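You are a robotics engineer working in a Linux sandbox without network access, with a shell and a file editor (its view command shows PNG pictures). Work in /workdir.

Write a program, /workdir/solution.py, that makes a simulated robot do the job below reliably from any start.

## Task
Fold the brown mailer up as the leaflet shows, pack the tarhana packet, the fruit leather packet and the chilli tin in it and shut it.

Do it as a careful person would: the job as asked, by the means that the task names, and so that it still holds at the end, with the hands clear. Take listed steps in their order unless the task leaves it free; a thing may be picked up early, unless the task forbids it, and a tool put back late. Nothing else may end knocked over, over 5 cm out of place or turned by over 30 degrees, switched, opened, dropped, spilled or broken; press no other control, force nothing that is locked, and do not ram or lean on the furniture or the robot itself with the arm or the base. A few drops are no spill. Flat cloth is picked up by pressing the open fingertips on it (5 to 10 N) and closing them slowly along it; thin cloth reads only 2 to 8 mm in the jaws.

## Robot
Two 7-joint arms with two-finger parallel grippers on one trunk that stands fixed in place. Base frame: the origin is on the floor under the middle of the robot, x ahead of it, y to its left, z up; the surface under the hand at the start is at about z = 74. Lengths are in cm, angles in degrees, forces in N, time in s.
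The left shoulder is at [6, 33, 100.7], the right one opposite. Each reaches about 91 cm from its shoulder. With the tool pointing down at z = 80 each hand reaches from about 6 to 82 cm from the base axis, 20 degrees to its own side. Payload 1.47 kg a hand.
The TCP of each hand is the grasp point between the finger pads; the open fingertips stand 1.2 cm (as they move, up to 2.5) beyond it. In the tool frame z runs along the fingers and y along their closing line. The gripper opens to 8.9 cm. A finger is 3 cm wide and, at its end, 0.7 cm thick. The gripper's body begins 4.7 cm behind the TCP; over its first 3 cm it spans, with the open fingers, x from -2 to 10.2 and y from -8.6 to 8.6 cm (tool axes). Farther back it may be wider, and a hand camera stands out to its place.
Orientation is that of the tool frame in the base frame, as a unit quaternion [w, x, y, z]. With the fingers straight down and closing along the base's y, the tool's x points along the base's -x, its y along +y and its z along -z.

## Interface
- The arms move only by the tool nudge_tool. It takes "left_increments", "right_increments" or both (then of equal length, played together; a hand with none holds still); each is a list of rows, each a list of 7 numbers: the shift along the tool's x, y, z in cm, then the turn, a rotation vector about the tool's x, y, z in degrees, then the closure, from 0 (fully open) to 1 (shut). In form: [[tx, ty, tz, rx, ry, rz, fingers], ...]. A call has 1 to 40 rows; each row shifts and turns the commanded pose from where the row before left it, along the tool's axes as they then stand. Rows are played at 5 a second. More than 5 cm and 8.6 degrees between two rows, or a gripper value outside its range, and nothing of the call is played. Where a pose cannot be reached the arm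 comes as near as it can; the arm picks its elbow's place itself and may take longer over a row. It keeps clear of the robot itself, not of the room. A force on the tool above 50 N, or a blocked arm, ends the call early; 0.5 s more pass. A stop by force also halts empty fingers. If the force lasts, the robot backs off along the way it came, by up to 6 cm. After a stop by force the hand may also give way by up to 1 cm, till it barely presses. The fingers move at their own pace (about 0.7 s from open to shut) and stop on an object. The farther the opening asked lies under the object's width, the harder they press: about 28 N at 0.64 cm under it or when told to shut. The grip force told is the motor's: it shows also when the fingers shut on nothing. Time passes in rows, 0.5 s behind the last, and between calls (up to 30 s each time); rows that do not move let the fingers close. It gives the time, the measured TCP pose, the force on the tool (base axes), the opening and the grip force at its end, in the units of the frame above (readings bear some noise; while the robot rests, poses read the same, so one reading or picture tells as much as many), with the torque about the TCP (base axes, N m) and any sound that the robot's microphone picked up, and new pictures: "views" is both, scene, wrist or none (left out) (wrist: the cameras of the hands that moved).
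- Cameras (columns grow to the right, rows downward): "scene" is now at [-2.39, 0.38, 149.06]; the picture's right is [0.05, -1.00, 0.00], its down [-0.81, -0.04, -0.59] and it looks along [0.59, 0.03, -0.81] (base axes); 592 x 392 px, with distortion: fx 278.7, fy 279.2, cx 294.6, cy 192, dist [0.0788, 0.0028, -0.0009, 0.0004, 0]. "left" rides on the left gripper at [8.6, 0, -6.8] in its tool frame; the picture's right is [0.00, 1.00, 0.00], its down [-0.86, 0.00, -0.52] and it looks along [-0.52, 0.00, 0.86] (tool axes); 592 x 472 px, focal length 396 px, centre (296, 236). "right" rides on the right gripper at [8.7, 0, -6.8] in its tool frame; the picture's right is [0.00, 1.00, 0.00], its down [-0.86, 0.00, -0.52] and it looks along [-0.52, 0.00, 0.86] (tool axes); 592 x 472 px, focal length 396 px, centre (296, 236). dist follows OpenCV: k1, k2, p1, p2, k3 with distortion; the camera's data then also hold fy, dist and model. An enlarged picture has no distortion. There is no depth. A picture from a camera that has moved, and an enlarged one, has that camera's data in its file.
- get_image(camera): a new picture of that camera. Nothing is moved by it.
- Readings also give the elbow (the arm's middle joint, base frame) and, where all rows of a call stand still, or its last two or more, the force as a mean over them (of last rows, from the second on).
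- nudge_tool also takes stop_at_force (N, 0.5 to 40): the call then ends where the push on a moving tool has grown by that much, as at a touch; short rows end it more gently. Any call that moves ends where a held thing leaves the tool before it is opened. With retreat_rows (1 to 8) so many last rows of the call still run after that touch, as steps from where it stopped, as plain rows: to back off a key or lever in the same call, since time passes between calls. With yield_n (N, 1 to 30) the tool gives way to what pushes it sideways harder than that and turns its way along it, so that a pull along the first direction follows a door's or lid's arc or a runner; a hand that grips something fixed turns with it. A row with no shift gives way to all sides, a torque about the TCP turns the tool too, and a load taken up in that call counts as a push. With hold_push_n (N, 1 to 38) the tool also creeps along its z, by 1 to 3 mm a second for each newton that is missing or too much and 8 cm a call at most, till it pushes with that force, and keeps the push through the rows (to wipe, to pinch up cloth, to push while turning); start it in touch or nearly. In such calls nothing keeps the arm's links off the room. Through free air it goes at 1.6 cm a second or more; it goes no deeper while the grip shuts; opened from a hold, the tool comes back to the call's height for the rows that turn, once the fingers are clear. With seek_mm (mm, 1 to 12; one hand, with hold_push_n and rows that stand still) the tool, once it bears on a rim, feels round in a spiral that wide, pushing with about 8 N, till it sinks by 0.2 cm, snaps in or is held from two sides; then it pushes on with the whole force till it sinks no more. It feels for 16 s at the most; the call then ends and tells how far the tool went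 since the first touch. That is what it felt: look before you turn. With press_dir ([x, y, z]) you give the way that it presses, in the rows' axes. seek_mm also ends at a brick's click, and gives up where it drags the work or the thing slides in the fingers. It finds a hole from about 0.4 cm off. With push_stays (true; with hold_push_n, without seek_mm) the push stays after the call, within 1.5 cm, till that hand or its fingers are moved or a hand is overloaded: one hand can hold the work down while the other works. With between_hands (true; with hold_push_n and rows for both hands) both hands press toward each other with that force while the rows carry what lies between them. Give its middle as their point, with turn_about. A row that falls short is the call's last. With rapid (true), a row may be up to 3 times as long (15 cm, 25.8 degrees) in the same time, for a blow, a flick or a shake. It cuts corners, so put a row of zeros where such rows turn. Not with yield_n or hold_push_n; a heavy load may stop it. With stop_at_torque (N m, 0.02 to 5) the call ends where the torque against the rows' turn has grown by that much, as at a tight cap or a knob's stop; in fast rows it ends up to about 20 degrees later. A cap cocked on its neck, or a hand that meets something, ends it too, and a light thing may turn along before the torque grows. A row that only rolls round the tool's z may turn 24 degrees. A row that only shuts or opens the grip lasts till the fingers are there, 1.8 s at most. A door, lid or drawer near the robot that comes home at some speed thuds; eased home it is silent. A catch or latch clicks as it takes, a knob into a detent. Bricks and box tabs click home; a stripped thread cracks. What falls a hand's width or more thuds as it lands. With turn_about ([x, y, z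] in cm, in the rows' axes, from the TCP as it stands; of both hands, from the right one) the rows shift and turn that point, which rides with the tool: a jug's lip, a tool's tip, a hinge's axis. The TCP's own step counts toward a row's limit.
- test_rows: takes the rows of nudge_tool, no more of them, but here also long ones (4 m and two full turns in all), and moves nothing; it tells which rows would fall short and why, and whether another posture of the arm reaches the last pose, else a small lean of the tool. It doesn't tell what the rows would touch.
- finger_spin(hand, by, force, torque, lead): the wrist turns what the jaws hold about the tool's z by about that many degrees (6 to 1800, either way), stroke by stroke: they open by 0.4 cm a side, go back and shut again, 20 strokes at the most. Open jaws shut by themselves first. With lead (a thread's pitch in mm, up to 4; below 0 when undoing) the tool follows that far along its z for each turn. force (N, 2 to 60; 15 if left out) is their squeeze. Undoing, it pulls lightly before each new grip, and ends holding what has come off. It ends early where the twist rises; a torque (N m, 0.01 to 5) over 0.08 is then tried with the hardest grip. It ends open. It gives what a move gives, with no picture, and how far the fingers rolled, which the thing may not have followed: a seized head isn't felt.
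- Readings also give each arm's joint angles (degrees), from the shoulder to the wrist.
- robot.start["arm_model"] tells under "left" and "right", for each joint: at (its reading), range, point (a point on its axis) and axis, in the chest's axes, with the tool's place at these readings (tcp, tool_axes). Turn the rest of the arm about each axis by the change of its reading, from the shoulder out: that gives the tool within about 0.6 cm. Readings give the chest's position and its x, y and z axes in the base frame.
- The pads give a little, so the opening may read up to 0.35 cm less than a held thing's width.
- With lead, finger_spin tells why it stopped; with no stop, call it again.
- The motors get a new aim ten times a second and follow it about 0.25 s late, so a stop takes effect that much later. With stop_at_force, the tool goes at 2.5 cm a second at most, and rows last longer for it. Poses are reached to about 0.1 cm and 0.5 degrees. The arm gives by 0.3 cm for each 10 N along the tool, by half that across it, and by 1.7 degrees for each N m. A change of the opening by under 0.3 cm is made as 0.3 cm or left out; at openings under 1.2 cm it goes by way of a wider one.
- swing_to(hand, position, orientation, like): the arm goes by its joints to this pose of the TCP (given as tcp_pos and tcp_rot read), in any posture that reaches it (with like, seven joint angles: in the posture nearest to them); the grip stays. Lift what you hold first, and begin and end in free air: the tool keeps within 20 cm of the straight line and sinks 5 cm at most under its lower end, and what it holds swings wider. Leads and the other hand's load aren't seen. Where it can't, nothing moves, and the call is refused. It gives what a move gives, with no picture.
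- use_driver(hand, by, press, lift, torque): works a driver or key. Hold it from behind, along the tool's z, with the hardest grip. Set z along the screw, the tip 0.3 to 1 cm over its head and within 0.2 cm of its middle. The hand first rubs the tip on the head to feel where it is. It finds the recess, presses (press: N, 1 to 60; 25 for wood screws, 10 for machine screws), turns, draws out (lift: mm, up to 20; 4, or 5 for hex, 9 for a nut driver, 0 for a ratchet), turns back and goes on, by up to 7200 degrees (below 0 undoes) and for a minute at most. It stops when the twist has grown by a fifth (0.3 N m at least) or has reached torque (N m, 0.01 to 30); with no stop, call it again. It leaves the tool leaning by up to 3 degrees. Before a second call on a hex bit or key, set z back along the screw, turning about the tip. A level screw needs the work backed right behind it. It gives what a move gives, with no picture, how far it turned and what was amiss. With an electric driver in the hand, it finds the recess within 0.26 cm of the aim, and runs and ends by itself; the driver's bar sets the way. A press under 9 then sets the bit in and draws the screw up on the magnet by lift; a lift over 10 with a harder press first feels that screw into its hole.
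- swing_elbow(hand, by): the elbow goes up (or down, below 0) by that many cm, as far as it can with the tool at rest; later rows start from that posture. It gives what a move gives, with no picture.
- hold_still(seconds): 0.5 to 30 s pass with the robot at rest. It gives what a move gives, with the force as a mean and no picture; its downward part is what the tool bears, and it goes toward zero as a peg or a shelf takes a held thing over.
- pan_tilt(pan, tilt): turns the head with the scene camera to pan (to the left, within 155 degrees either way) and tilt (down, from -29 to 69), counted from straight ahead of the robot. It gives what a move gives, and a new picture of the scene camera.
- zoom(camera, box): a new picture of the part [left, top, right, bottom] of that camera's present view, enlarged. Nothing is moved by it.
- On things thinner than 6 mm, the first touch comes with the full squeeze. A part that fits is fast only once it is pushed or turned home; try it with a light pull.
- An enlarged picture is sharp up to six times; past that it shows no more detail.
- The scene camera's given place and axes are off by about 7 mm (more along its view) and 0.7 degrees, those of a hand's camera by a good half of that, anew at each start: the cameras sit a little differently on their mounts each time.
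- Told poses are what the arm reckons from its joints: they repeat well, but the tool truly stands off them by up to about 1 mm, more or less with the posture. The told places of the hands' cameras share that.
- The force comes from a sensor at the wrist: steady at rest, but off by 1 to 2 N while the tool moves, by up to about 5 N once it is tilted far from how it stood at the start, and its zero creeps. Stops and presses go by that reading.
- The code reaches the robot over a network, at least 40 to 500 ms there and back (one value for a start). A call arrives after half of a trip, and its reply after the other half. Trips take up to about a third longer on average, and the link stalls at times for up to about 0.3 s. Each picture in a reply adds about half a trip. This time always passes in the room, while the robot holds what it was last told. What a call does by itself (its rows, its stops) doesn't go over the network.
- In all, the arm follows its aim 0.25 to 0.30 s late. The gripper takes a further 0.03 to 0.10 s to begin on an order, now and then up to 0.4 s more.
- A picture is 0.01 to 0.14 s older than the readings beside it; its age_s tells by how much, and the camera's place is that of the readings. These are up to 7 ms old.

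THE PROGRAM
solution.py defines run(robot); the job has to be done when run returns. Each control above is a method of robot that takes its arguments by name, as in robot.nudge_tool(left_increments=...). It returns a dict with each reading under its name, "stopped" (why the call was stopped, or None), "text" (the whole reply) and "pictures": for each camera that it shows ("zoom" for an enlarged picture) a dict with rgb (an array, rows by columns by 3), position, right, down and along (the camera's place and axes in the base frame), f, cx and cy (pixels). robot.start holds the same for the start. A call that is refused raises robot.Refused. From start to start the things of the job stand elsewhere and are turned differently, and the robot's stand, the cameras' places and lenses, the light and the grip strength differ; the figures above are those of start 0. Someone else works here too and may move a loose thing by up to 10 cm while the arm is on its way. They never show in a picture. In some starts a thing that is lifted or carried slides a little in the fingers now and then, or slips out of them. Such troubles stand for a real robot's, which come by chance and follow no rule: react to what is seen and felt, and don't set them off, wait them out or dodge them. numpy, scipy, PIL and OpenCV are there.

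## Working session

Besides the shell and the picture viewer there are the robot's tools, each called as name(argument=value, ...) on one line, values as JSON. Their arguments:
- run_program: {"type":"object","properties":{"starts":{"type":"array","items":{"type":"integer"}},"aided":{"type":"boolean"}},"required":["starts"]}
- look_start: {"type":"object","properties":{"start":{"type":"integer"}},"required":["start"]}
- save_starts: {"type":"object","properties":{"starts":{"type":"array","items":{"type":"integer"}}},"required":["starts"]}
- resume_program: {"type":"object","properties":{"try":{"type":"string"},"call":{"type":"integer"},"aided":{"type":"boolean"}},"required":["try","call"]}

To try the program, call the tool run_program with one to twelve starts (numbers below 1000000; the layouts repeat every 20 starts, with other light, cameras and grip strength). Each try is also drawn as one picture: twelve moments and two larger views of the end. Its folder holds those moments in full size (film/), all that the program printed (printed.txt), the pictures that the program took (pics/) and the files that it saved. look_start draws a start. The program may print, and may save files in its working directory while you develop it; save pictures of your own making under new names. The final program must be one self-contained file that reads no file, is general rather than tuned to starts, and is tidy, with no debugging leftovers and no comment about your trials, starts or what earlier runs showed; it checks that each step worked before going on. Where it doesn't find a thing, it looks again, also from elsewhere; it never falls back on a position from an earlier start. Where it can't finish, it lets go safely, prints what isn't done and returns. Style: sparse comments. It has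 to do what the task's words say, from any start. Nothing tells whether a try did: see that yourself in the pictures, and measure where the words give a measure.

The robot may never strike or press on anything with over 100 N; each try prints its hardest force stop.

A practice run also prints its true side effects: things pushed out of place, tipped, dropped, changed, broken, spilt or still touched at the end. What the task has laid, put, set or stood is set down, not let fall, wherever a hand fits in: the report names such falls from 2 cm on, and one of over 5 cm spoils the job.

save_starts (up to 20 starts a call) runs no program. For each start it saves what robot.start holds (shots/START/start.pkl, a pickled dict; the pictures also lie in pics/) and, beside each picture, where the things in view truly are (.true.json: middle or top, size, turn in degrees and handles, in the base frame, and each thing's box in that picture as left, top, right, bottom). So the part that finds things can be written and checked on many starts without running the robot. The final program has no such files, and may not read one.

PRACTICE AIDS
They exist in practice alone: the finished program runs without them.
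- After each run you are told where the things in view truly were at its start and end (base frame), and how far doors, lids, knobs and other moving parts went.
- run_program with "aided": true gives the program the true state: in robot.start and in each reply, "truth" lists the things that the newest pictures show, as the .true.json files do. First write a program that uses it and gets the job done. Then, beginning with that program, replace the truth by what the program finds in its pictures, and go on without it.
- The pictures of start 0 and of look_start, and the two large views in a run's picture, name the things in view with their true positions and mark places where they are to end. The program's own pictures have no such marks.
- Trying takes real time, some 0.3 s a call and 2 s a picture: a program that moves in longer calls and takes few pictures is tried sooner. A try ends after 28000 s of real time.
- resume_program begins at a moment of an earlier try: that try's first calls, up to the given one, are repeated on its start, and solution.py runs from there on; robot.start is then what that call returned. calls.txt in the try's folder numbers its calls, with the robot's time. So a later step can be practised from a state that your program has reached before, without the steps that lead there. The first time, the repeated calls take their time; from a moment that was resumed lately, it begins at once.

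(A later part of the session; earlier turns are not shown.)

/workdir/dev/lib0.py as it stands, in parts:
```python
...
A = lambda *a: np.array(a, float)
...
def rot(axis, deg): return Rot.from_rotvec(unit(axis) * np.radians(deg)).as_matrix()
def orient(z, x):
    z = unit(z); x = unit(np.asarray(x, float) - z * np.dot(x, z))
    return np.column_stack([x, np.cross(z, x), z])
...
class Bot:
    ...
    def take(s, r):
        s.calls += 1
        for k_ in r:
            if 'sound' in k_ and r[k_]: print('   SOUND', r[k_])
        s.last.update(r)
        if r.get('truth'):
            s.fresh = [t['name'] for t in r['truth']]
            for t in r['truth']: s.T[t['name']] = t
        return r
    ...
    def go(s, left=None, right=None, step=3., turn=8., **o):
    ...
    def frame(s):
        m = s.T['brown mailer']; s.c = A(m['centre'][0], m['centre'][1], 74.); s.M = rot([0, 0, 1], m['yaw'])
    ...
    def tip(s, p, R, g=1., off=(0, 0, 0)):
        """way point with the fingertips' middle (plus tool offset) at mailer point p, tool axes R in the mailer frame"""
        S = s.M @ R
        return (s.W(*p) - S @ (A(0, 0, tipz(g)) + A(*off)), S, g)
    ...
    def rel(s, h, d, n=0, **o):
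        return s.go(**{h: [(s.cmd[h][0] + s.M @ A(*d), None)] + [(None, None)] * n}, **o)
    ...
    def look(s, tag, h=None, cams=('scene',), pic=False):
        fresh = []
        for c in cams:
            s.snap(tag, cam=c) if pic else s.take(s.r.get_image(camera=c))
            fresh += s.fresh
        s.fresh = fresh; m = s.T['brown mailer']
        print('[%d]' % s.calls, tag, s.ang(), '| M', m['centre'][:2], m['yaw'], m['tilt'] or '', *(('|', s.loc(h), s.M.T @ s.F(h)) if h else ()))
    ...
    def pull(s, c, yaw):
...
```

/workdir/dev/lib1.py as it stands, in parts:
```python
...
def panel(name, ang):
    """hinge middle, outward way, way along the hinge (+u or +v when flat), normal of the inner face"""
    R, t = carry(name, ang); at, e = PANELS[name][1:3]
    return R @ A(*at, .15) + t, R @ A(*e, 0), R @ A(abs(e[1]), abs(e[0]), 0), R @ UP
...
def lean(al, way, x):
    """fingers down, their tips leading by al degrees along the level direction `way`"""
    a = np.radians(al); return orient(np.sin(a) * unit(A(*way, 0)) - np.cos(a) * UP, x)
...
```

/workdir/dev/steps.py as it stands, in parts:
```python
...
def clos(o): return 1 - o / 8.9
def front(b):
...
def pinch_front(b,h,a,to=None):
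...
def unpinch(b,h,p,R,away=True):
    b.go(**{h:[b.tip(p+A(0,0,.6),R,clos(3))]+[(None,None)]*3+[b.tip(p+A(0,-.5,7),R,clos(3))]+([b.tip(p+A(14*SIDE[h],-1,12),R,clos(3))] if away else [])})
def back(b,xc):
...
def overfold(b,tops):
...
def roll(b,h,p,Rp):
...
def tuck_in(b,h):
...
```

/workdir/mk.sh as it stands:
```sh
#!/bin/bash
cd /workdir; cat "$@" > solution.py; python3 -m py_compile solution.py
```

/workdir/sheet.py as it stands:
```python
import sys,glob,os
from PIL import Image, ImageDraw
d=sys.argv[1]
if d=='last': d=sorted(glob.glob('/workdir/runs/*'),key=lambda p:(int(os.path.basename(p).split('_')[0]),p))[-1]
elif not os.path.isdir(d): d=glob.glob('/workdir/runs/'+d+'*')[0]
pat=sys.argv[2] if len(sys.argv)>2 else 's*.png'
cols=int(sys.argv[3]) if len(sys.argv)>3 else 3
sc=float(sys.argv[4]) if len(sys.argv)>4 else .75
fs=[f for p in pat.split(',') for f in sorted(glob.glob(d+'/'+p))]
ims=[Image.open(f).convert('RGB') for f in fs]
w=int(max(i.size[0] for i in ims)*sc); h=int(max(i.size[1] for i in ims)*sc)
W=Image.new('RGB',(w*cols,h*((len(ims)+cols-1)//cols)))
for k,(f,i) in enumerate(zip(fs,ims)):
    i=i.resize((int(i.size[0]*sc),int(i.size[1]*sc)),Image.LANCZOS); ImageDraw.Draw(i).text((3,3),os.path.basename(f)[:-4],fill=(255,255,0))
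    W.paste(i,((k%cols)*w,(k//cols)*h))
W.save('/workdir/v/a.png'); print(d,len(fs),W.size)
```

resume_program(try="028_start17", call=84, aided=true)

```text
start 17: the program ran to its end; ended at 350 s after 85 calls; force stops 0; side effects: pc box front is still touched; picture: runs/032_start17/film.png
truly, at the start (base frame, cm): brown mailer middle [48.2, -0.2, 74.1], turned -83.0 degrees; tarhana packet middle [72.9, 29.4, 75.4], turned 54.0 degrees; brown mailer inside top [48.6, -0.2, 74.3], turned -83.0 degrees; fruit leather packet middle [57.0, 27.2, 75.0], turned -46.0 degrees; chilli tin middle [43.9, -41.4, 75.5], turned -164.0 degrees; brown mailer right front ear middle [41.0, -12.9, 74.1], turned to -0.0 degrees (shut 90.0, open 0.0); brown mailer right inner wall middle [50.5, -18.3, 74.1], turned to 0.0 degrees (shut 90.0, open 0.0); brown mailer right wall top middle [50.1, -15.3, 74.1], turned to 0.0 degrees (shut 90.0, open 0.0); brown mailer right outer wall middle [49.7, -12.2, 74.1], turned to 0.0 degrees (shut 90.0, open 0.0); brown mailer left inner wall middle [45.9, 17.9, 74.1], turned to 0.0 degrees (shut 90.0, open 0.0); brown mailer left wall top middle [46.3, 14.9, 74.1], turned to 0.0 degrees (shut 90.0, open 0.0); brown mailer left outer wall middle [46.7, 11.8, 74.1], turned to 0.0 degrees (shut 90.0, open 0.0); brown mailer left front ear middle [38.0, 10.3, 74.1], turned to -0.0 degrees (shut 90.0, open 0.0); brown mailer front wall middle [39.4, -1.3, 74.1], turned to 0.0 degrees (shut 90.0, open 0.0); brown mailer left back ear middle [55.5, 12.5, 74.1], turned to 0.0 degrees (shut 90.0, open 0.0); brown mailer right back ear middle [58.4, -10.7, 74.1], turned to 0.0 degrees (shut 90.0, open 0.0)
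truly, at the end (base frame, cm): brown mailer middle [44.6, -0.2, 74.2], turned -89.0 degrees; tarhana packet middle [72.9, 29.4, 75.4], turned 54.0 degrees; brown mailer inside top [45.0, -0.2, 74.3], turned -89.0 degrees; fruit leather packet middle [57.0, 27.2, 75.0], turned -46.0 degrees; chilli tin middle [43.9, -41.4, 75.5], turned -164.0 degrees; brown mailer left front ear middle [40.9, 8.8, 76.8], turned to 89.0 degrees (shut 90.0, open 0.0); brown mailer front wall middle [38.4, -0.3, 76.9], turned to 88.8 degrees (shut 90.0, open 0.0); brown mailer left outer wall middle [44.3, 11.9, 74.2], turned to 0.6 degrees (shut 90.0, open 0.0); brown mailer left back ear middle [48.0, 9.1, 76.9], turned to 85.5 degrees (shut 90.0, open 0.0); brown mailer right lid wing middle [51.4, -10.3, 85.8], turned to 0.6 degrees (shut 90.0, open 0.0); brown mailer right inner wall middle [44.8, -10.6, 80.8], turned to 33.0 degrees (shut 90.0, open 0.0); brown mailer right wall top middle [44.8, -12.8, 78.8], turned to 57.0 degrees (shut 90.0, open 0.0); brown mailer left wall top middle [44.3, 15.0, 74.2], turned to 0.6 degrees (shut 90.0, open 0.0); brown mailer back wall middle [50.9, -0.1, 76.9], turned to 87.0 degrees (shut 90.0, open 0.0); brown mailer right front ear middle [41.3, -9.3, 76.8], turned to 89.3 degrees (shut 90.0, open 0.0); brown mailer lid middle [51.2, -0.1, 85.6], turned to 0.7 degrees (shut 90.0, open 0.0)
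truly, parts that move: brown mailer right front ear turns from 90 (shut) to 0 (open) degrees: -0 at the start, -1.2 to 154 on the way, 89.3 at the end; brown mailer right inner wall turns from 90 (shut) to 0 (open) degrees: 0 at the start, 0 to 63.4 on the way, 33 at the end; brown mailer right wall top turns from 90 (shut) to 0 (open) degrees: 0 at the start, 0 to 99.5 on the way, 57 at the end; brown mailer right outer wall turns from 90 (shut) to 0 (open) degrees: 0 at the start, 0 to 90.5 on the way, 88.9 at the end; brown mailer left inner wall turns from 90 (shut) to 0 (open) degrees: 0 at the start, 0 to 0.1 on the way, 0.1 at the end; brown mailer left wall top turns from 90 (shut) to 0 (open) degrees: 0 at the start, 0 to 0.7 on the way, 0.6 at the end; brown mailer left outer wall turns from 90 (shut) to 0 (open) degrees: 0 at the start, 0 to 0.6 on the way, 0.6 at the end; brown mailer left front ear turns from 90 (shut) to 0 (open) degrees: -0 at the start, -1.2 to 152.9 on the way, 89 at the end
| [-5.66  2.51  2.11] [-0.1 -0.2  0.2]
[24] lbe free F=89 B=83 lfe=89 lbe=86 rbe=-35? | M [44.5, -0.1] -89.0 
[26] left ears F=89? B=83 lfe=89 lbe=86 rbe=-35? | M [44.5, -0.1] -89.0 
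[38] rfe152 F=89 B=84 lfe=89 rfe=154 lbe=86 rbe=-35 | M [44.6, -0.3] -89.0  | [ 5.63 -2.61  2.17] [0.51 0.69 0.7 ]
[42] rfe free F=89 B=84 lfe=89 rfe=90 lbe=86 rbe=-35 | M [44.6, -0.3] -89.0 
[45] rbe152 F=88 B=88 lfe=89 rfe=90 lbe=86 rbe=150 | M [44.6, -0.3] -89.0  | [5.61 2.52 2.09] [ 0.3  -0.21  0.9 ]
[49] rbe free F=89 B=87? lfe=89 rfe=90 lbe=86 rbe=87 | M [44.6, -0.3] -89.0 
[50] right ears F=89 B=87? lfe=89 rfe=90 lbe=86 rbe=87 | M [44.6, -0.3] -89.0 
[56] inserted F=72 B=87 lfe=89 rfe=90 lbe=86 rbe=87 | M [44.3, -0.2] -89.0 16 | [17.8  -2.25  2.1 ] [1.21 0.48 0.3 ]
[58] lowered F=89 B=87 lfe=89 rfe=90 lbe=86 rbe=87 ro=7 rt=4 ri=3 | M [44.6, -0.3] -89.0  | [17.78 -2.25  2.09] [0.71 0.29 0.1 ]
[60] side45 F=89 B=87? lfe=89 rfe=90 lbe=86 rbe=87 ro=39 rt=8 ri=7 | M [44.6, -0.3] -89.0  | [14.94 -2.28  8.71] [ 1.31  0.28 -0.1 ]
[62] side90 F=89 B=87? lfe=89 rfe=90 lbe=86 rbe=89 ro=84 rt=7 ri=6 | M [44.6, -0.2] -89.0  | [ 8.   -2.27 11.75] [ 1.39 -0.42  1.4 ]
[64] side140 F=89 B=87? lfe=89 rfe=90 lbe=86 rbe=90 ro=90 rt=34 ri=13 | M [44.6, -0.2] -89.0  | [ 4.73 -2.25 10.52] [1.63 1.57 2.9 ]
[66] side200 F=89 B=87? lfe=89 rfe=90 lbe=86 rbe=90 ro=90 rt=86 ri=10 | M [44.6, -0.2] -89.0  | [ 3.12 -2.26  7.59] [1.4  0.18 3.1 ]
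[69] side free F=89 B=87 lfe=89 rfe=90 lbe=86 rbe=87? ro=49 rt=44 | M [44.6, -0.2] -89.0 
stage right [  13.39  -12.22    0.    142.92   15.6    45.82 -168.57] [14.0, -12.2, -0.6, 143.0, 15.3, 45.8, -168.3] [-0.04 -0.03 -0.06]
[75] over F=89 B=87 lfe=89 rfe=90 lbe=86 rbe=89 ro=84 rt=85 ri=8 | M [44.5, -0.3] -89.0  | [ 8.   -1.34  5.45] [0.51 0.59 1.7 ]
[22.8, 6.7, 8.3, 139.8, 18.4, 27.1, -156.3]
[77] in120 F=89 B=87 lfe=89 rfe=90 lbe=86 rbe=90 ro=90 rt=99 ri=12 | M [44.6, -0.1] -89.0  | [ 7.49 -0.95  4.12] [ 2.2  -0.24  3.3 ]
    4.31 0.7
[79] in150 F=89 B=87 lfe=89 rfe=90 lbe=86 rbe=90 ro=90 rt=100 ri=43 | M [44.6, -0.2] -89.0  | [ 8.07 -0.67  2.78] [1.51 0.27 5.4 ]
    3.0 1.8
[81] in178 F=88 B=87 lfe=89 rfe=90 lbe=86 rbe=89 ro=89 rt=97 ri=63 | M [44.6, -0.2] -89.0  | [ 8.63 -0.64  2.52] [-0.54 -2.09 12.2 ]
    2.04 23.5
[83] squeezed F=88 B=87 lfe=89 rfe=90 lbe=86 rbe=89 ro=89 rt=97 ri=63 | M [44.6, -0.2] -89.0  | [ 8.65 -0.62  2.55] [-0.15 -3.1  15.3 ]
    2.04 22.4
[85] done F=89 B=87 lfe=89 rfe=89 lbe=86 rbe=89? ro=89? rt=57 ri=33 | M [44.6, -0.2] -89.0
```

```bash
cd /workdir && cat > dev/e9.py <<'E'
def run(robot):
    b = Bot(robot); b.look('start'); b.frame()
    h='right'; s=1; c='r'; t=-.8; b.grip[h]=clos(6.2)
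    Rl=lambda al: rot([0,0,1],-s*al*.8)@lean(al,(-s,0),[0,-1,0])
    R=Rl(12); k=np.sign(R[:,1]@A(s,0,0))
    an=lambda x,y,z:{c+'o':x,c+'t':y,c+'i':z}
    def two(a):
        top=min(a-10,98); H,e,l,n=panel(c+'i',an(90,top,a-top)); q=H+np.interp(a,[105,150],[3.9,4.9])*e-.15*n+t*l
        al=np.interp(a,[100,140],[12,0]); R=Rl(al)
        out=9.47+np.interp(a,[95,120],[1.,.1]); o=(out-s*q[0])/np.cos(np.radians(al))
        return b.tip(q,R,clos(o),(0,-k*o/2,0))
    for W in ((100,110,120),(130,140,150),(157,)):
        b.go(**{h:[two(a) for a in W]+[(None,None)]*3},step=.4); b.look('in%d'%W[-1],h); print('   ',b.last[h+'_opening'],b.last[h+'_gripper_force'])
    R=Rl(0)
    for o in (2.2,1.7,1.3,.95,.6):
        b.go(**{h:[b.tip((9.47-max(o,1)/2,t,1.0),R,clos(o))]+[(None,None)]*3},step=.4); b.look('squeezed',h); print('   ',b.last[h+'_opening'],b.last[h+'_gripper_force'])
    b.go(**{h:[b.tip((8.98*s,t,1.5),R,clos(3))]+[(None,None)]*3+[b.tip((8.98*s,t,10),R,clos(3)),b.tip((18*s,t,14),R,clos(3))]}); b.look('done',pic=True)
E
./mk.sh dev/lib0.py dev/lib1.py dev/steps.py dev/e9.py
```

```text
(no output)
```

resume_program(try="032_start17", call=159, aided=true)

```text
start 17: the program ran to its end; ended at 356 s after 19 calls; force stops 0; side effects: pc box front is still touched; picture: runs/033_start17/film.png
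truly, at the start (base frame, cm): brown mailer middle [48.2, -0.2, 74.1], turned -83.0 degrees; tarhana packet middle [72.9, 29.4, 75.4], turned 54.0 degrees; brown mailer inside top [48.6, -0.2, 74.3], turned -83.0 degrees; fruit leather packet middle [57.0, 27.2, 75.0], turned -46.0 degrees; chilli tin middle [43.9, -41.4, 75.5], turned -164.0 degrees; brown mailer right front ear middle [41.0, -12.9, 74.1], turned to -0.0 degrees (shut 90.0, open 0.0); brown mailer right inner wall middle [50.5, -18.3, 74.1], turned to 0.0 degrees (shut 90.0, open 0.0); brown mailer right wall top middle [50.1, -15.3, 74.1], turned to 0.0 degrees (shut 90.0, open 0.0); brown mailer right outer wall middle [49.7, -12.2, 74.1], turned to 0.0 degrees (shut 90.0, open 0.0); brown mailer left inner wall middle [45.9, 17.9, 74.1], turned to 0.0 degrees (shut 90.0, open 0.0); brown mailer left wall top middle [46.3, 14.9, 74.1], turned to 0.0 degrees (shut 90.0, open 0.0); brown mailer left outer wall middle [46.7, 11.8, 74.1], turned to 0.0 degrees (shut 90.0, open 0.0); brown mailer left front ear middle [38.0, 10.3, 74.1], turned to -0.0 degrees (shut 90.0, open 0.0); brown mailer front wall middle [39.4, -1.3, 74.1], turned to 0.0 degrees (shut 90.0, open 0.0); brown mailer left back ear middle [55.5, 12.5, 74.1], turned to 0.0 degrees (shut 90.0, open 0.0); brown mailer right back ear middle [58.4, -10.7, 74.1], turned to 0.0 degrees (shut 90.0, open 0.0)
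truly, at the end (base frame, cm): brown mailer middle [44.6, -0.2, 74.2], turned -89.0 degrees; tarhana packet middle [72.9, 29.4, 75.4], turned 54.0 degrees; brown mailer inside top [45.0, -0.2, 74.3], turned -89.0 degrees; fruit leather packet middle [57.0, 27.2, 75.0], turned -46.0 degrees; chilli tin middle [43.9, -41.4, 75.5], turned -164.0 degrees; brown mailer left front ear middle [40.9, 8.7, 76.8], turned to 89.0 degrees (shut 90.0, open 0.0); brown mailer front wall middle [38.4, -0.3, 76.9], turned to 88.6 degrees (shut 90.0, open 0.0); brown mailer left outer wall middle [44.4, 11.9, 74.2], turned to 0.2 degrees (shut 90.0, open 0.0); brown mailer left back ear middle [48.0, 9.0, 76.9], turned to 85.4 degrees (shut 90.0, open 0.0); brown mailer right lid wing middle [51.4, -10.3, 85.8], turned to 0.6 degrees (shut 90.0, open 0.0); brown mailer left wall top middle [44.3, 14.9, 74.2], turned to 0.6 degrees (shut 90.0, open 0.0); brown mailer back wall middle [50.9, -0.1, 76.9], turned to 87.1 degrees (shut 90.0, open 0.0); brown mailer right wall top middle [44.7, -9.3, 79.8], turned to 78.9 degrees (shut 90.0, open 0.0); brown mailer right front ear middle [41.2, -9.3, 76.9], turned to 89.5 degrees (shut 90.0, open 0.0); brown mailer lid middle [51.2, -0.1, 85.7], turned to 0.7 degrees (shut 90.0, open 0.0); brown mailer left lid wing middle [51.1, 10.1, 85.8], turned to 0.1 degrees (shut 90.0, open 0.0)
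truly, parts that move: brown mailer right front ear turns from 90 (shut) to 0 (open) degrees: -0 at the start, -1.2 to 154 on the way, 89.5 at the end; brown mailer right inner wall turns from 90 (shut) to 0 (open) degrees: 0 at the start, 0 to 108.4 on the way, 108.4 at the end; brown mailer right wall top turns from 90 (shut) to 0 (open) degrees: 0 at the start, 0 to 99.2 on the way, 78.9 at the end; brown mailer right outer wall turns from 90 (shut) to 0 (open) degrees: 0 at the start, 0 to 90.5 on the way, 89.9 at the end; brown mailer left inner wall turns from 90 (shut) to 0 (open) degrees: 0 at the start, 0 to 0.1 on the way, 0.1 at the end; brown mailer left wall top turns from 90 (shut) to 0 (open) degrees: 0 at the start, 0 to 0.7 on the way, 0.6 at the end; brown mailer left outer wall turns from 90 (shut) to 0 (open) degrees: 0 at the start, 0 to 0.2 on the way, 0.2 at the end; brown mailer left front ear turns from 90 (shut) to 0 (open) degrees: -0 at the start, -1.2 to 152.9 on the way, 89 at the end
[1] start F=89 B=87 lfe=89 rfe=90 lbe=86 rbe=89 ro=84 rt=85 ri=8 | M [44.5, -0.3] -89.0 
[3] in120 F=89 B=87 lfe=89 rfe=90 lbe=86 rbe=90 ro=90 rt=99 ri=21 | M [44.6, -0.2] -89.0  | [ 7.27 -0.98  3.35] [0.51 0.49 2.1 ]
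    4.68 0.4
[5] in150 F=89 B=87 lfe=89 rfe=90 lbe=86 rbe=90 ro=90 rt=99 ri=50 | M [44.5, -0.3] -89.0  | [ 7.82 -0.74  1.37] [-0.59  0.51  1.9 ]
    3.53 1.0
[7] in157 F=89 B=87 lfe=89 rfe=90 lbe=86 rbe=90 ro=90 rt=99 ri=56 | M [44.5, -0.3] -89.0  | [ 8.06 -0.76  1.1 ] [-0.49  0.31  1.7 ]
    3.05 0.9
[9] squeezed F=89 B=87 lfe=89 rfe=90 lbe=86 rbe=89 ro=89 rt=96 ri=64 | M [44.5, -0.3] -89.0  | [ 8.25 -0.76  1.04] [-1.8  -0.07  3.  ]
    2.55 9.8
[11] squeezed F=89 B=87 lfe=89 rfe=90 lbe=86 rbe=89 ro=89 rt=84 ri=82 | M [44.5, -0.3] -89.0  | [ 8.46 -0.72  1.1 ] [-2.2  -0.06  4.2 ]
    2.13 12.0
[13] squeezed F=89 B=87 lfe=89 rfe=90 lbe=86 rbe=90 ro=89 rt=75 ri=96 | M [44.5, -0.3] -89.0  | [ 8.66 -0.75  1.13] [-1.51 -0.47  5.3 ]
    1.71 11.5
[15] squeezed F=89 B=87 lfe=89 rfe=90 lbe=86 rbe=90 ro=90 rt=70 ri=108 | M [44.6, -0.2] -89.0  | [ 8.87 -0.69  1.14] [-1.1   0.02  4.2 ]
    1.15 6.7
[17] squeezed F=89 B=87 lfe=89 rfe=90 lbe=85 rbe=90 ro=90 rt=72 ri=108 | M [44.6, -0.2] -89.0  | [ 8.96 -0.71  1.12] [-0.11 -0.7   5.3 ]
    0.92 10.3
[19] done F=89 B=87 lfe=89 rfe=90 lbe=85 rbe=90? ro=90? rt=79 ri=108? | M [44.6, -0.2] -89.0
```

```bash
cd /workdir && cat > dev/e9.py <<'E'
def run(robot):
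    b = Bot(robot); b.look('start'); b.frame()
    h='right'; R=lean(0,(0,1),[0,-1,0])
    b.go(right=[b.tip((4,2,12),R,clos(5))]); b.look('view',None,('right',),pic=True)
    b.go(right=[b.tip((9,0,9),R,1)]); b.go(right=[b.tip((9,0,6.3),R,1)]+[(None,None)]*3)
    for i in range(5):
        r=b.rel(h,(0,0,-.3),2,step=.15); b.look('down',h,('scene','right'))
        print('   ',[l for l in r['text'].split('\n') if 'sound' in l.lower() or 'click' in l.lower()])
    b.go(right=[b.tip((9,0,9),R,1),b.tip((0,2,12),R,clos(5))]); b.look('view',None,('right','left','scene'),pic=True)
E
./mk.sh dev/lib0.py dev/lib1.py dev/steps.py dev/e9.py; tail -2 runs/033_start17/calls.txt
```

```text
177 355.5 s nudge_tool
178 355.5 s get_image
```

resume_program(try="033_start17", call=178, aided=true)

```text
start 17: the program ran to its end; ended at 372 s after 24 calls; force stops 0; side effects: pc box front is still touched; pc box flap is still touched; picture: runs/034_start17/film.png
truly, at the start (base frame, cm): brown mailer middle [48.2, -0.2, 74.1], turned -83.0 degrees; tarhana packet middle [72.9, 29.4, 75.4], turned 54.0 degrees; brown mailer inside top [48.6, -0.2, 74.3], turned -83.0 degrees; fruit leather packet middle [57.0, 27.2, 75.0], turned -46.0 degrees; chilli tin middle [43.9, -41.4, 75.5], turned -164.0 degrees; brown mailer right front ear middle [41.0, -12.9, 74.1], turned to -0.0 degrees (shut 90.0, open 0.0); brown mailer right inner wall middle [50.5, -18.3, 74.1], turned to 0.0 degrees (shut 90.0, open 0.0); brown mailer right wall top middle [50.1, -15.3, 74.1], turned to 0.0 degrees (shut 90.0, open 0.0); brown mailer right outer wall middle [49.7, -12.2, 74.1], turned to 0.0 degrees (shut 90.0, open 0.0); brown mailer left inner wall middle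 [45.9, 17.9, 74.1], turned to 0.0 degrees (shut 90.0, open 0.0); brown mailer left wall top middle [46.3, 14.9, 74.1], turned to 0.0 degrees (shut 90.0, open 0.0); brown mailer left outer wall middle [46.7, 11.8, 74.1], turned to 0.0 degrees (shut 90.0, open 0.0); brown mailer left front ear middle [38.0, 10.3, 74.1], turned to -0.0 degrees (shut 90.0, open 0.0); brown mailer front wall middle [39.4, -1.3, 74.1], turned to 0.0 degrees (shut 90.0, open 0.0); brown mailer left back ear middle [55.5, 12.5, 74.1], turned to 0.0 degrees (shut 90.0, open 0.0); brown mailer right back ear middle [58.4, -10.7, 74.1], turned to 0.0 degrees (shut 90.0, open 0.0)
truly, at the end (base frame, cm): brown mailer middle [44.6, -0.2, 74.3], turned -89.0 degrees; tarhana packet middle [72.9, 29.4, 75.4], turned 54.0 degrees; brown mailer inside top [45.0, -0.2, 74.4], turned -89.0 degrees; fruit leather packet middle [57.0, 27.2, 75.0], turned -46.0 degrees; chilli tin middle [43.9, -41.4, 75.5], turned -164.0 degrees; brown mailer left front ear middle [41.0, 8.7, 77.0], turned to 89.0 degrees (shut 90.0, open 0.0); brown mailer lid middle [51.4, -0.2, 85.7], turned to -3.0 degrees (shut 90.0, open 0.0); brown mailer front wall middle [38.4, -0.4, 77.0], turned to 88.7 degrees (shut 90.0, open 0.0); brown mailer tuck flap middle [52.1, -0.3, 94.1], turned to 2.3 degrees (shut 90.0, open 0.0); brown mailer left outer wall middle [44.4, 11.9, 74.4], turned to 0.2 degrees (shut 90.0, open 0.0); brown mailer left back ear middle [48.0, 9.0, 77.1], turned to 85.4 degrees (shut 90.0, open 0.0); brown mailer left lid wing middle [51.3, 10.0, 86.0], turned to 0.1 degrees (shut 90.0, open 0.0); brown mailer right lid wing middle [51.6, -10.4, 85.8], turned to 0.6 degrees (shut 90.0, open 0.0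); brown mailer back wall middle [50.8, -0.1, 77.0], turned to 88.2 degrees (shut 90.0, open 0.0); brown mailer right wall top middle [44.8, -9.3, 79.6], turned to 91.2 degrees (shut 90.0, open 0.0); brown mailer left wall top middle [44.3, 15.0, 74.4], turned to 0.6 degrees (shut 90.0, open 0.0)
truly, parts that move: brown mailer right front ear turns from 90 (shut) to 0 (open) degrees: -0 at the start, -0 to 90 on the way, 90 at the end; brown mailer right inner wall turns from 90 (shut) to 0 (open) degrees: 0 at the start, 0 to 108.4 on the way, 88.1 at the end; brown mailer right wall top turns from 90 (shut) to 0 (open) degrees: 0 at the start, 0 to 99.2 on the way, 91.2 at the end; brown mailer right outer wall turns from 90 (shut) to 0 (open) degrees: 0 at the start, 0 to 90.5 on the way, 90.5 at the end; brown mailer left inner wall turns from 90 (shut) to 0 (open) degrees: 0 at the start, 0 to 0 on the way, 0 at the end; brown mailer left wall top turns from 90 (shut) to 0 (open) degrees: 0 at the start, 0 to 0.6 on the way, 0.6 at the end; brown mailer left outer wall turns from 90 (shut) to 0 (open) degrees: 0 at the start, 0 to 0.2 on the way, 0.2 at the end; brown mailer left front ear turns from 90 (shut) to 0 (open) degrees: -0 at the start, -0 to 89.1 on the way, 89 at the end
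[1] start F=89 B=87 lfe=89 rfe=90 lbe=85 rt=79 | M [44.6, -0.2] -89.0 
[3] view F=89 B=87 lfe=89 rfe=90? lbe=85 rbe=90 rt=79 ri=100 | M [44.6, -0.2] -89.0 
[8] down F=89 B=84 lfe=89 rfe=90 lbe=85 rbe=90 ro=90 rt=80 ri=99 | M [44.6, -0.3] -89.0 1 | [ 8.94 -0.02  5.95] [1.11 0.28 0.3 ]
    []
[11] down F=89 B=88 lfe=89 rfe=90 lbe=85 rbe=90 ro=90 rt=80 ri=99 | M [44.6, -0.3] -89.0 1 | [8.89 0.03 5.88] [ 2.28 -1.14  4.7 ]
    ['heard: click, click']
[14] down F=89 B=88 lfe=89 rfe=90 lbe=85 rbe=90 ro=90 rt=80 ri=99 | M [44.6, -0.3] -89.0 1 | [8.82 0.03 5.86] [ 1.44 -3.33 10.1 ]
    []
[17] down F=89 B=88 lfe=89 rfe=90 lbe=85 rbe=90 ro=90 rt=87 ri=93 | M [44.6, -0.2] -89.0 1 | [8.78 0.06 5.78] [ 3.5  -5.66 16.  ]
    []
[20] down F=89 B=88 lfe=89 rfe=90 lbe=85 rbe=90 ro=90 rt=92 ri=89 | M [44.6, -0.2] -89.0 1 | [8.76 0.08 5.73] [ 2.98 -6.75 19.9 ]
    []
[24] view F=89 B=88 lid=-3 lfe=89 rfe=90? lbe=85 rbe=90? ro=90? rt=91 ri=88? | M [44.6, -0.2] -89.0 1
```

```bash
cd /workdir
python sheet.py last 's*.png' 2 .8
```

```text
/workdir/runs/034_start17 4 (946, 754)
```

View /workdir/v/a.png

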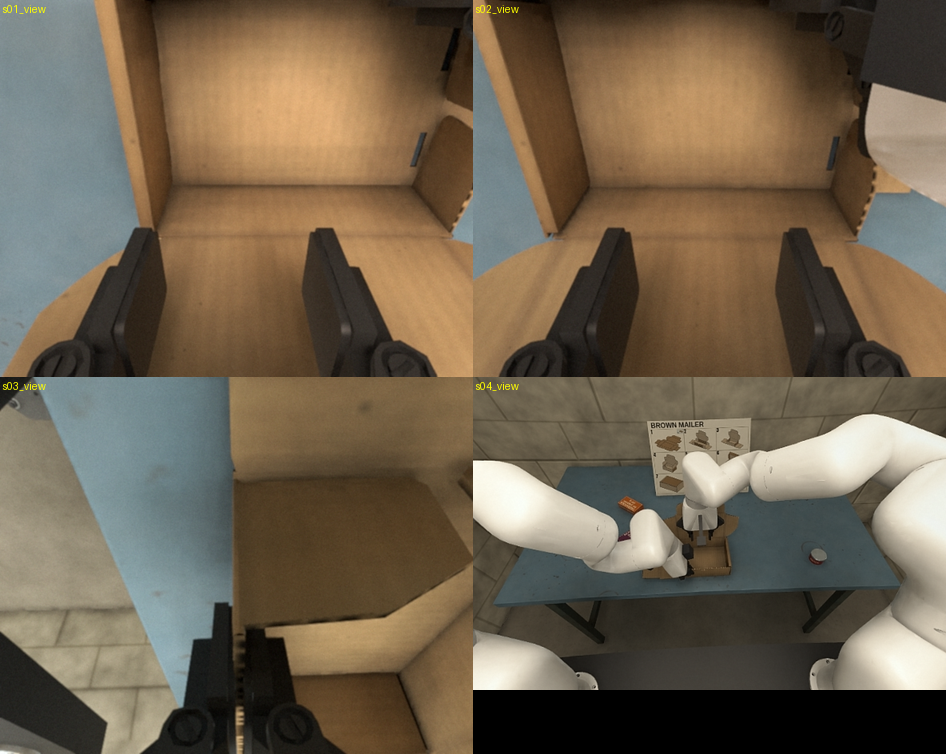

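```bash
cd /workdir && python - <<'E'
s=open('dev/lib0.py').read()
s=s.replace("if 'sound' in k_ and r[k_]: print('   SOUND', r[k_])","if 'heard' in k_ and r[k_]: print('   HEARD', repr(r[k_]))")
open('dev/lib0.py','w').write(s)
s=open('dev/steps.py').read()
a=s.index('    def two(a):')
s=s[:a]+'''    def two(a):
        top=min(a-10,98); H,e,l,n=panel(c+'i',an(90,top,a-top)); q=H+np.interp(a,[105,150],[3.9,4.9])*e-.15*n+t*l
        al=np.interp(a,[100,140],[12,0]); R=Rl(al)
        out=9.47+np.interp(a,[95,120],[1.,.1]); o=(out-s*q[0])/np.cos(np.radians(al))
        return b.tip(q,R,clos(o),(0,-k*o/2,0))
    b.go(**{h:[two(a) for a in (100,110,120,130,140,150,157)]+[(None,None)]*2},step=.4); b.look('in',h); print('   ',b.last[h+'_opening'],b.last[h+'_gripper_force'])
    R=Rl(0)
    b.go(**{h:[b.tip((s*(9.47-max(o,1)/2),t,1.0),R,clos(o)) for o in (2.2,2.2,1.7,1.7,1.3,1.3,.95,.95,.6)]+[(None,None)]*3},step=.4); b.look('squeezed',h); print('   ',b.last[h+'_opening'],b.last[h+'_gripper_force'])
    b.go(**{h:[b.tip((8.98*s,t,1.5),R,clos(3))]+[(None,None)]*3+[b.tip((8.98*s,-1.5,8),R,clos(3)),b.tip((8.98*s,-1.5,8),R,1)]+[(None,None)]*2+[b.tip((8.98*s,-1.5,6.4),R,1)]}); b.look('open')
    b.go(**{h:[b.tip((8.98*s,-1.5,4.5),R,1)]},step=.2,stop_at_force=18); b.look('pressed',h)
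    b.go(**{h:[b.tip((8.98*s,-1.5,9),R,1),b.tip((20*s,-2,14),R,1)]}); b.look('done',pic=True)
'''
open('dev/steps.py','w').write(s)
E
cat > dev/e9.py <<'E'
def run(robot):
    b = Bot(robot); b.look('start'); b.frame()
    R=lean(0,(0,1),[0,-1,0])
    b.go(right=[b.tip((8,-2,12),R),b.tip((20,-2,14),R)])
    H,e,l,n=panel('F',{'F':89}); unpinch(b,'left',H+3*e-4.2*l,orient(-e+.33*l,[-1,0,0])); b.look('free'); b.frame()
    p,R=pinch_front(b,'right',89); roll(b,'left',p,R); tuck_in(b,'left'); unpinch(b,'right',p,R); b.look('end',pic=True)
E
./mk.sh dev/lib0.py dev/lib1.py dev/steps.py dev/e9.py
```

```text
(no output)
```

resume_program(try="034_start17", call=202, aided=true)

```text
start 17: the program ran to its end; ended at 451 s after 46 calls; force stops 0; side effects: none; picture: runs/035_start17/film.png
truly, at the start (base frame, cm): brown mailer middle [48.2, -0.2, 74.1], turned -83.0 degrees; tarhana packet middle [72.9, 29.4, 75.4], turned 54.0 degrees; brown mailer inside top [48.6, -0.2, 74.3], turned -83.0 degrees; fruit leather packet middle [57.0, 27.2, 75.0], turned -46.0 degrees; chilli tin middle [43.9, -41.4, 75.5], turned -164.0 degrees; brown mailer right front ear middle [41.0, -12.9, 74.1], turned to -0.0 degrees (shut 90.0, open 0.0); brown mailer right inner wall middle [50.5, -18.3, 74.1], turned to 0.0 degrees (shut 90.0, open 0.0); brown mailer right wall top middle [50.1, -15.3, 74.1], turned to 0.0 degrees (shut 90.0, open 0.0); brown mailer right outer wall middle [49.7, -12.2, 74.1], turned to 0.0 degrees (shut 90.0, open 0.0); brown mailer left inner wall middle [45.9, 17.9, 74.1], turned to 0.0 degrees (shut 90.0, open 0.0); brown mailer left wall top middle [46.3, 14.9, 74.1], turned to 0.0 degrees (shut 90.0, open 0.0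); brown mailer left outer wall middle [46.7, 11.8, 74.1], turned to 0.0 degrees (shut 90.0, open 0.0); brown mailer left front ear middle [38.0, 10.3, 74.1], turned to -0.0 degrees (shut 90.0, open 0.0); brown mailer front wall middle [39.4, -1.3, 74.1], turned to 0.0 degrees (shut 90.0, open 0.0); brown mailer left back ear middle [55.5, 12.5, 74.1], turned to 0.0 degrees (shut 90.0, open 0.0); brown mailer right back ear middle [58.4, -10.7, 74.1], turned to 0.0 degrees (shut 90.0, open 0.0)
truly, at the end (base frame, cm): brown mailer middle [44.7, -0.3, 74.1], turned -89.0 degrees; tarhana packet middle [72.9, 29.4, 75.4], turned 54.0 degrees; brown mailer inside top [45.1, -0.3, 74.3], turned -89.0 degrees; fruit leather packet middle [57.0, 27.2, 75.0], turned -46.0 degrees; chilli tin middle [43.9, -41.4, 75.5], turned -164.0 degrees; brown mailer left lid wing middle [50.8, 10.0, 85.8], turned to 0.1 degrees (shut 90.0, open 0.0); brown mailer left wall top middle [44.5, 8.7, 79.7], turned to 88.0 degrees (shut 90.0, open 0.0); brown mailer right wall top middle [44.8, -9.3, 79.6], turned to 91.2 degrees (shut 90.0, open 0.0); brown mailer right lid wing middle [51.2, -10.4, 85.8], turned to 0.6 degrees (shut 90.0, open 0.0); brown mailer left outer wall middle [44.5, 9.0, 76.9], turned to 89.5 degrees (shut 90.0, open 0.0); brown mailer left front ear middle [41.0, 8.6, 76.8], turned to 89.5 degrees (shut 90.0, open 0.0); brown mailer left inner wall middle [44.5, 8.3, 77.0], turned to 91.2 degrees (shut 90.0, open 0.0); brown mailer right front ear middle [41.4, -9.4, 76.8], turned to 89.5 degrees (shut 90.0, open 0.0); brown mailer left back ear middle [47.9, 8.8, 76.8], turned to 89.5 degrees (shut 90.0, open 0.0); brown mailer right outer wall middle [44.8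, -9.7, 76.9], turned to 89.5 degrees (shut 90.0, open 0.0); brown mailer right inner wall middle [44.8, -8.9, 76.9], turned to 88.1 degrees (shut 90.0, open 0.0)
truly, parts that move: brown mailer right front ear turns from 90 (shut) to 0 (open) degrees: -0 at the start, -0 to 90 on the way, 89.5 at the end; brown mailer right inner wall turns from 90 (shut) to 0 (open) degrees: 0 at the start, 0 to 99.9 on the way, 88.1 at the end; brown mailer right wall top turns from 90 (shut) to 0 (open) degrees: 0 at the start, 0 to 91.6 on the way, 91.2 at the end; brown mailer right outer wall turns from 90 (shut) to 0 (open) degrees: 0 at the start, 0 to 90.5 on the way, 89.5 at the end; brown mailer left inner wall turns from 90 (shut) to 0 (open) degrees: 0 at the start, 0 to 108.6 on the way, 91.2 at the end; brown mailer left wall top turns from 90 (shut) to 0 (open) degrees: 0 at the start, 0 to 98.5 on the way, 88 at the end; brown mailer left outer wall turns from 90 (shut) to 0 (open) degrees: 0 at the start, 0 to 90.5 on the way, 89.5 at the end; brown mailer left front ear turns from 90 (shut) to 0 (open) degrees: -0 at the start, -0 to 90 on the way, 89.5 at the end
[1] start F=89 B=88 lid=-3 lfe=89 lbe=85 rt=91 | M [44.6, -0.2] -89.0 1
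[4] free F=89? B=88? lfe=89 rfe=90 lbe=85? rbe=90 ro=90 rt=91 ri=88 | M [44.6, -0.2] -89.0 
[15] inserted F=89 B=88? lfe=89 rfe=90 lbe=85 rbe=90 ro=90 rt=91 ri=88 | M [44.7, -0.3] -89.0  | [-17.68  -2.32   2.13] [-0.1  0.1  0.2]
[17] lowered F=89 B=88? lfe=89 rfe=90 lbe=85 rbe=90 lo=7 lt=4 li=3 ro=90 rt=91 ri=88 | M [44.7, -0.2] -89.0  | [-17.7   -2.32   2.14] [-0.59  0.31 -0.5 ]
[19] side45 F=89 B=88? lfe=89 rfe=90 lbe=85? rbe=90 lo=39 lt=8 li=7 ro=90 rt=91 ri=88 | M [44.8, -0.2] -89.0  | [-14.89  -2.28   8.77] [-0.39  0.31 -0.8 ]
[21] side90 F=89 B=88? lfe=89 rfe=90 lbe=89 rbe=90 lo=84 lt=7? li=6 ro=90 rt=91 ri=88 | M [44.8, -0.2] -89.0  | [-7.88 -2.33 11.87] [-1.09  0.72  0.6 ]
[23] side140 F=89 B=88? lfe=90 rfe=90 lbe=89? rbe=90 lo=90 lt=32 li=13 ro=90 rt=91 ri=88 | M [44.8, -0.2] -89.0  | [-4.66 -2.34 10.64] [-1.58  1.43  2.6 ]
[25] side200 F=89 B=88? lfe=90 rfe=90 lbe=90 rbe=90? lo=90 lt=84 li=10 ro=90 rt=91 ri=88 | M [44.8, -0.2] -89.0  | [-3.03 -2.34  7.67] [-0.99  0.42  2.4 ]
[28] side free F=89 B=88 lfe=89 rfe=90 lbe=86? rbe=90 lo=49? lt=43? ro=90 rt=91 ri=88 | M [44.8, -0.2] -89.0 
stage left [  14.08  -13.51    0.    144.4    15.47   45.09 -165.9 ] [13.1, -13.4, 0.8, 144.2, 16.0, 45.4, -166.3] [-0.   -0.02  0.03]
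[34] over F=89 B=88? lfe=89 rfe=90 lbe=89 rbe=90 lo=83 lt=85 li=8 ro=90 rt=91 ri=88 | M [44.7, -0.3] -89.0  | [-7.9  -1.32  5.47] [-0.09  0.3   1.2 ]
[22.0, 6.7, 9.8, 140.0, 18.5, 26.4, -153.7]
[36] in F=89 B=88 lfe=90 rfe=90 lbe=90 rbe=90 lo=89 lt=98? li=56 ro=90 rt=91 ri=88 | M [44.7, -0.3] -89.0  | [-7.91 -0.82  1.23] [1.31 0.28 2.4 ]
    3.0 1.4
[38] squeezed F=89 B=88? lfe=90 rfe=90 lbe=90 rbe=90 lo=90 lt=72 li=109 ro=90 rt=91 ri=88 | M [44.7, -0.2] -89.0  | [-8.99 -0.79  1.25] [-1.91 -0.77  5.5 ]
    0.92 19.2
[40] open F=89 B=88 lfe=90 rfe=90 lbe=90 rbe=90 lo=90 lt=78? li=101 ro=90 rt=91 ri=88 | M [44.7, -0.3] -89.0 
   HEARD 'click, click'
[42] pressed F=89 B=89 lfe=90 rfe=90 lbe=90 rbe=90 lo=90 lt=78? li=91 ro=90 rt=91 ri=88 | M [44.6, -0.3] -89.0  | [-8.83 -1.5   5.82] [-0.7  -0.19  2.2 ]
[44] done F=89 B=89 lfe=90 rfe=90 lbe=90? rbe=90 lo=90? lt=78? li=91? ro=90 rt=91 ri=88 | M [44.7, -0.3] -89.0 
[46] end F=89? B=89? lfe=90 rfe=90 lbe=90 rbe=90? lo=90 lt=88 li=91 ro=90 rt=91 ri=88 | M [44.7, -0.3] -89.0
```

```bash
cd /workdir
sed -n '/def run/,$p' runs/018_start17/solution.py; sed -n '/def run/,$p' runs/021_start17/solution.py | head -20
cat > dev/e9.py <<'E'
def run(robot):
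    b = Bot(robot); b.look('start'); b.frame()
    b.pull((39.6,-.3),-90); front(b); back(b,44); overfold(b,(164,))
E
./mk.sh dev/lib0.py dev/lib1.py dev/steps.py dev/e9.py
python - <<'E'
import json,glob
for n in (17,3):
    f=glob.glob('/workdir/shots/%d/pics/*scene*.true.json'%n)[0]
    for t in json.load(open(f)):
        if 'inside' in t['name'] or 'packet' in t['name'] or 'tin' in t['name'] or t['name'] in('brown mailer','brown mailer lid'): print(t)
    break
E
```

```text
def run(robot):
    b = Bot(robot); b.frame()
    b.pull((39.5,0),-90)
    if abs(b.c[0]-39.5)>.6: return
    Rh = orient([.4,0,-1],[-1,0,0]); Rs = lean(35,(0,1),[0,1,0])
    def at(a,**k): return b.tip(bear('F',{'F':a},Rs,4.2,4.5,key=(1.55,0,0),**k),Rs)
    p0=bear('F',{'F':0},Rs,4.2,4.5,key=(1.55,0,0))-Rs[:,0]*.9
    b.to('left',b.tip((-12,0,14),Rh,.15))
    b.to('right',b.tip(p0-Rs[:,2]*10,Rs))
    hold(b,'left',(-5,0,.3),Rh); b.say('hold','left')
    b.go(right=[b.tip(p0,Rs)],step=1); b.still('right'); b.look('in','right')
    b.go(right=[at(-4)],step=.5)
    cur=0; C=('scene',)
    for a in (25,50,90,105,115):
        b.go(right=[at(x) for x in np.arange(cur,a+.1,5)]+[(None,None)]*3,step=.5); b.look('hold%d'%a,'right',C,True)
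        if b.last['stopped'] or b.T['brown mailer front wall']['now']<a-15: return
        if a==90:
            for x in (85,80,75,70,65): b.go(right=[at(x)]+[(None,None)]*3); b.look('  back%d'%x,'right',C)
        cur=max(0,a-55)
        b.go(right=[at(x) for x in np.arange(min(a,65) if a==90 else a,cur-.1,-5)]); b.look('free',None,C)
        if a in (90,115):
            b.take(robot.hold_still(seconds=10)); b.look('10s',None,C)
            b.take(robot.hold_still(seconds=30)); b.look('40s',None,C)
def run(robot):
    b = Bot(robot); b.frame()
    front(b); back(b,44)Traceback (most recent call last):
  File "<stdin>", line 5, in <module>
TypeError: string indices must be integers, not 'str'
```

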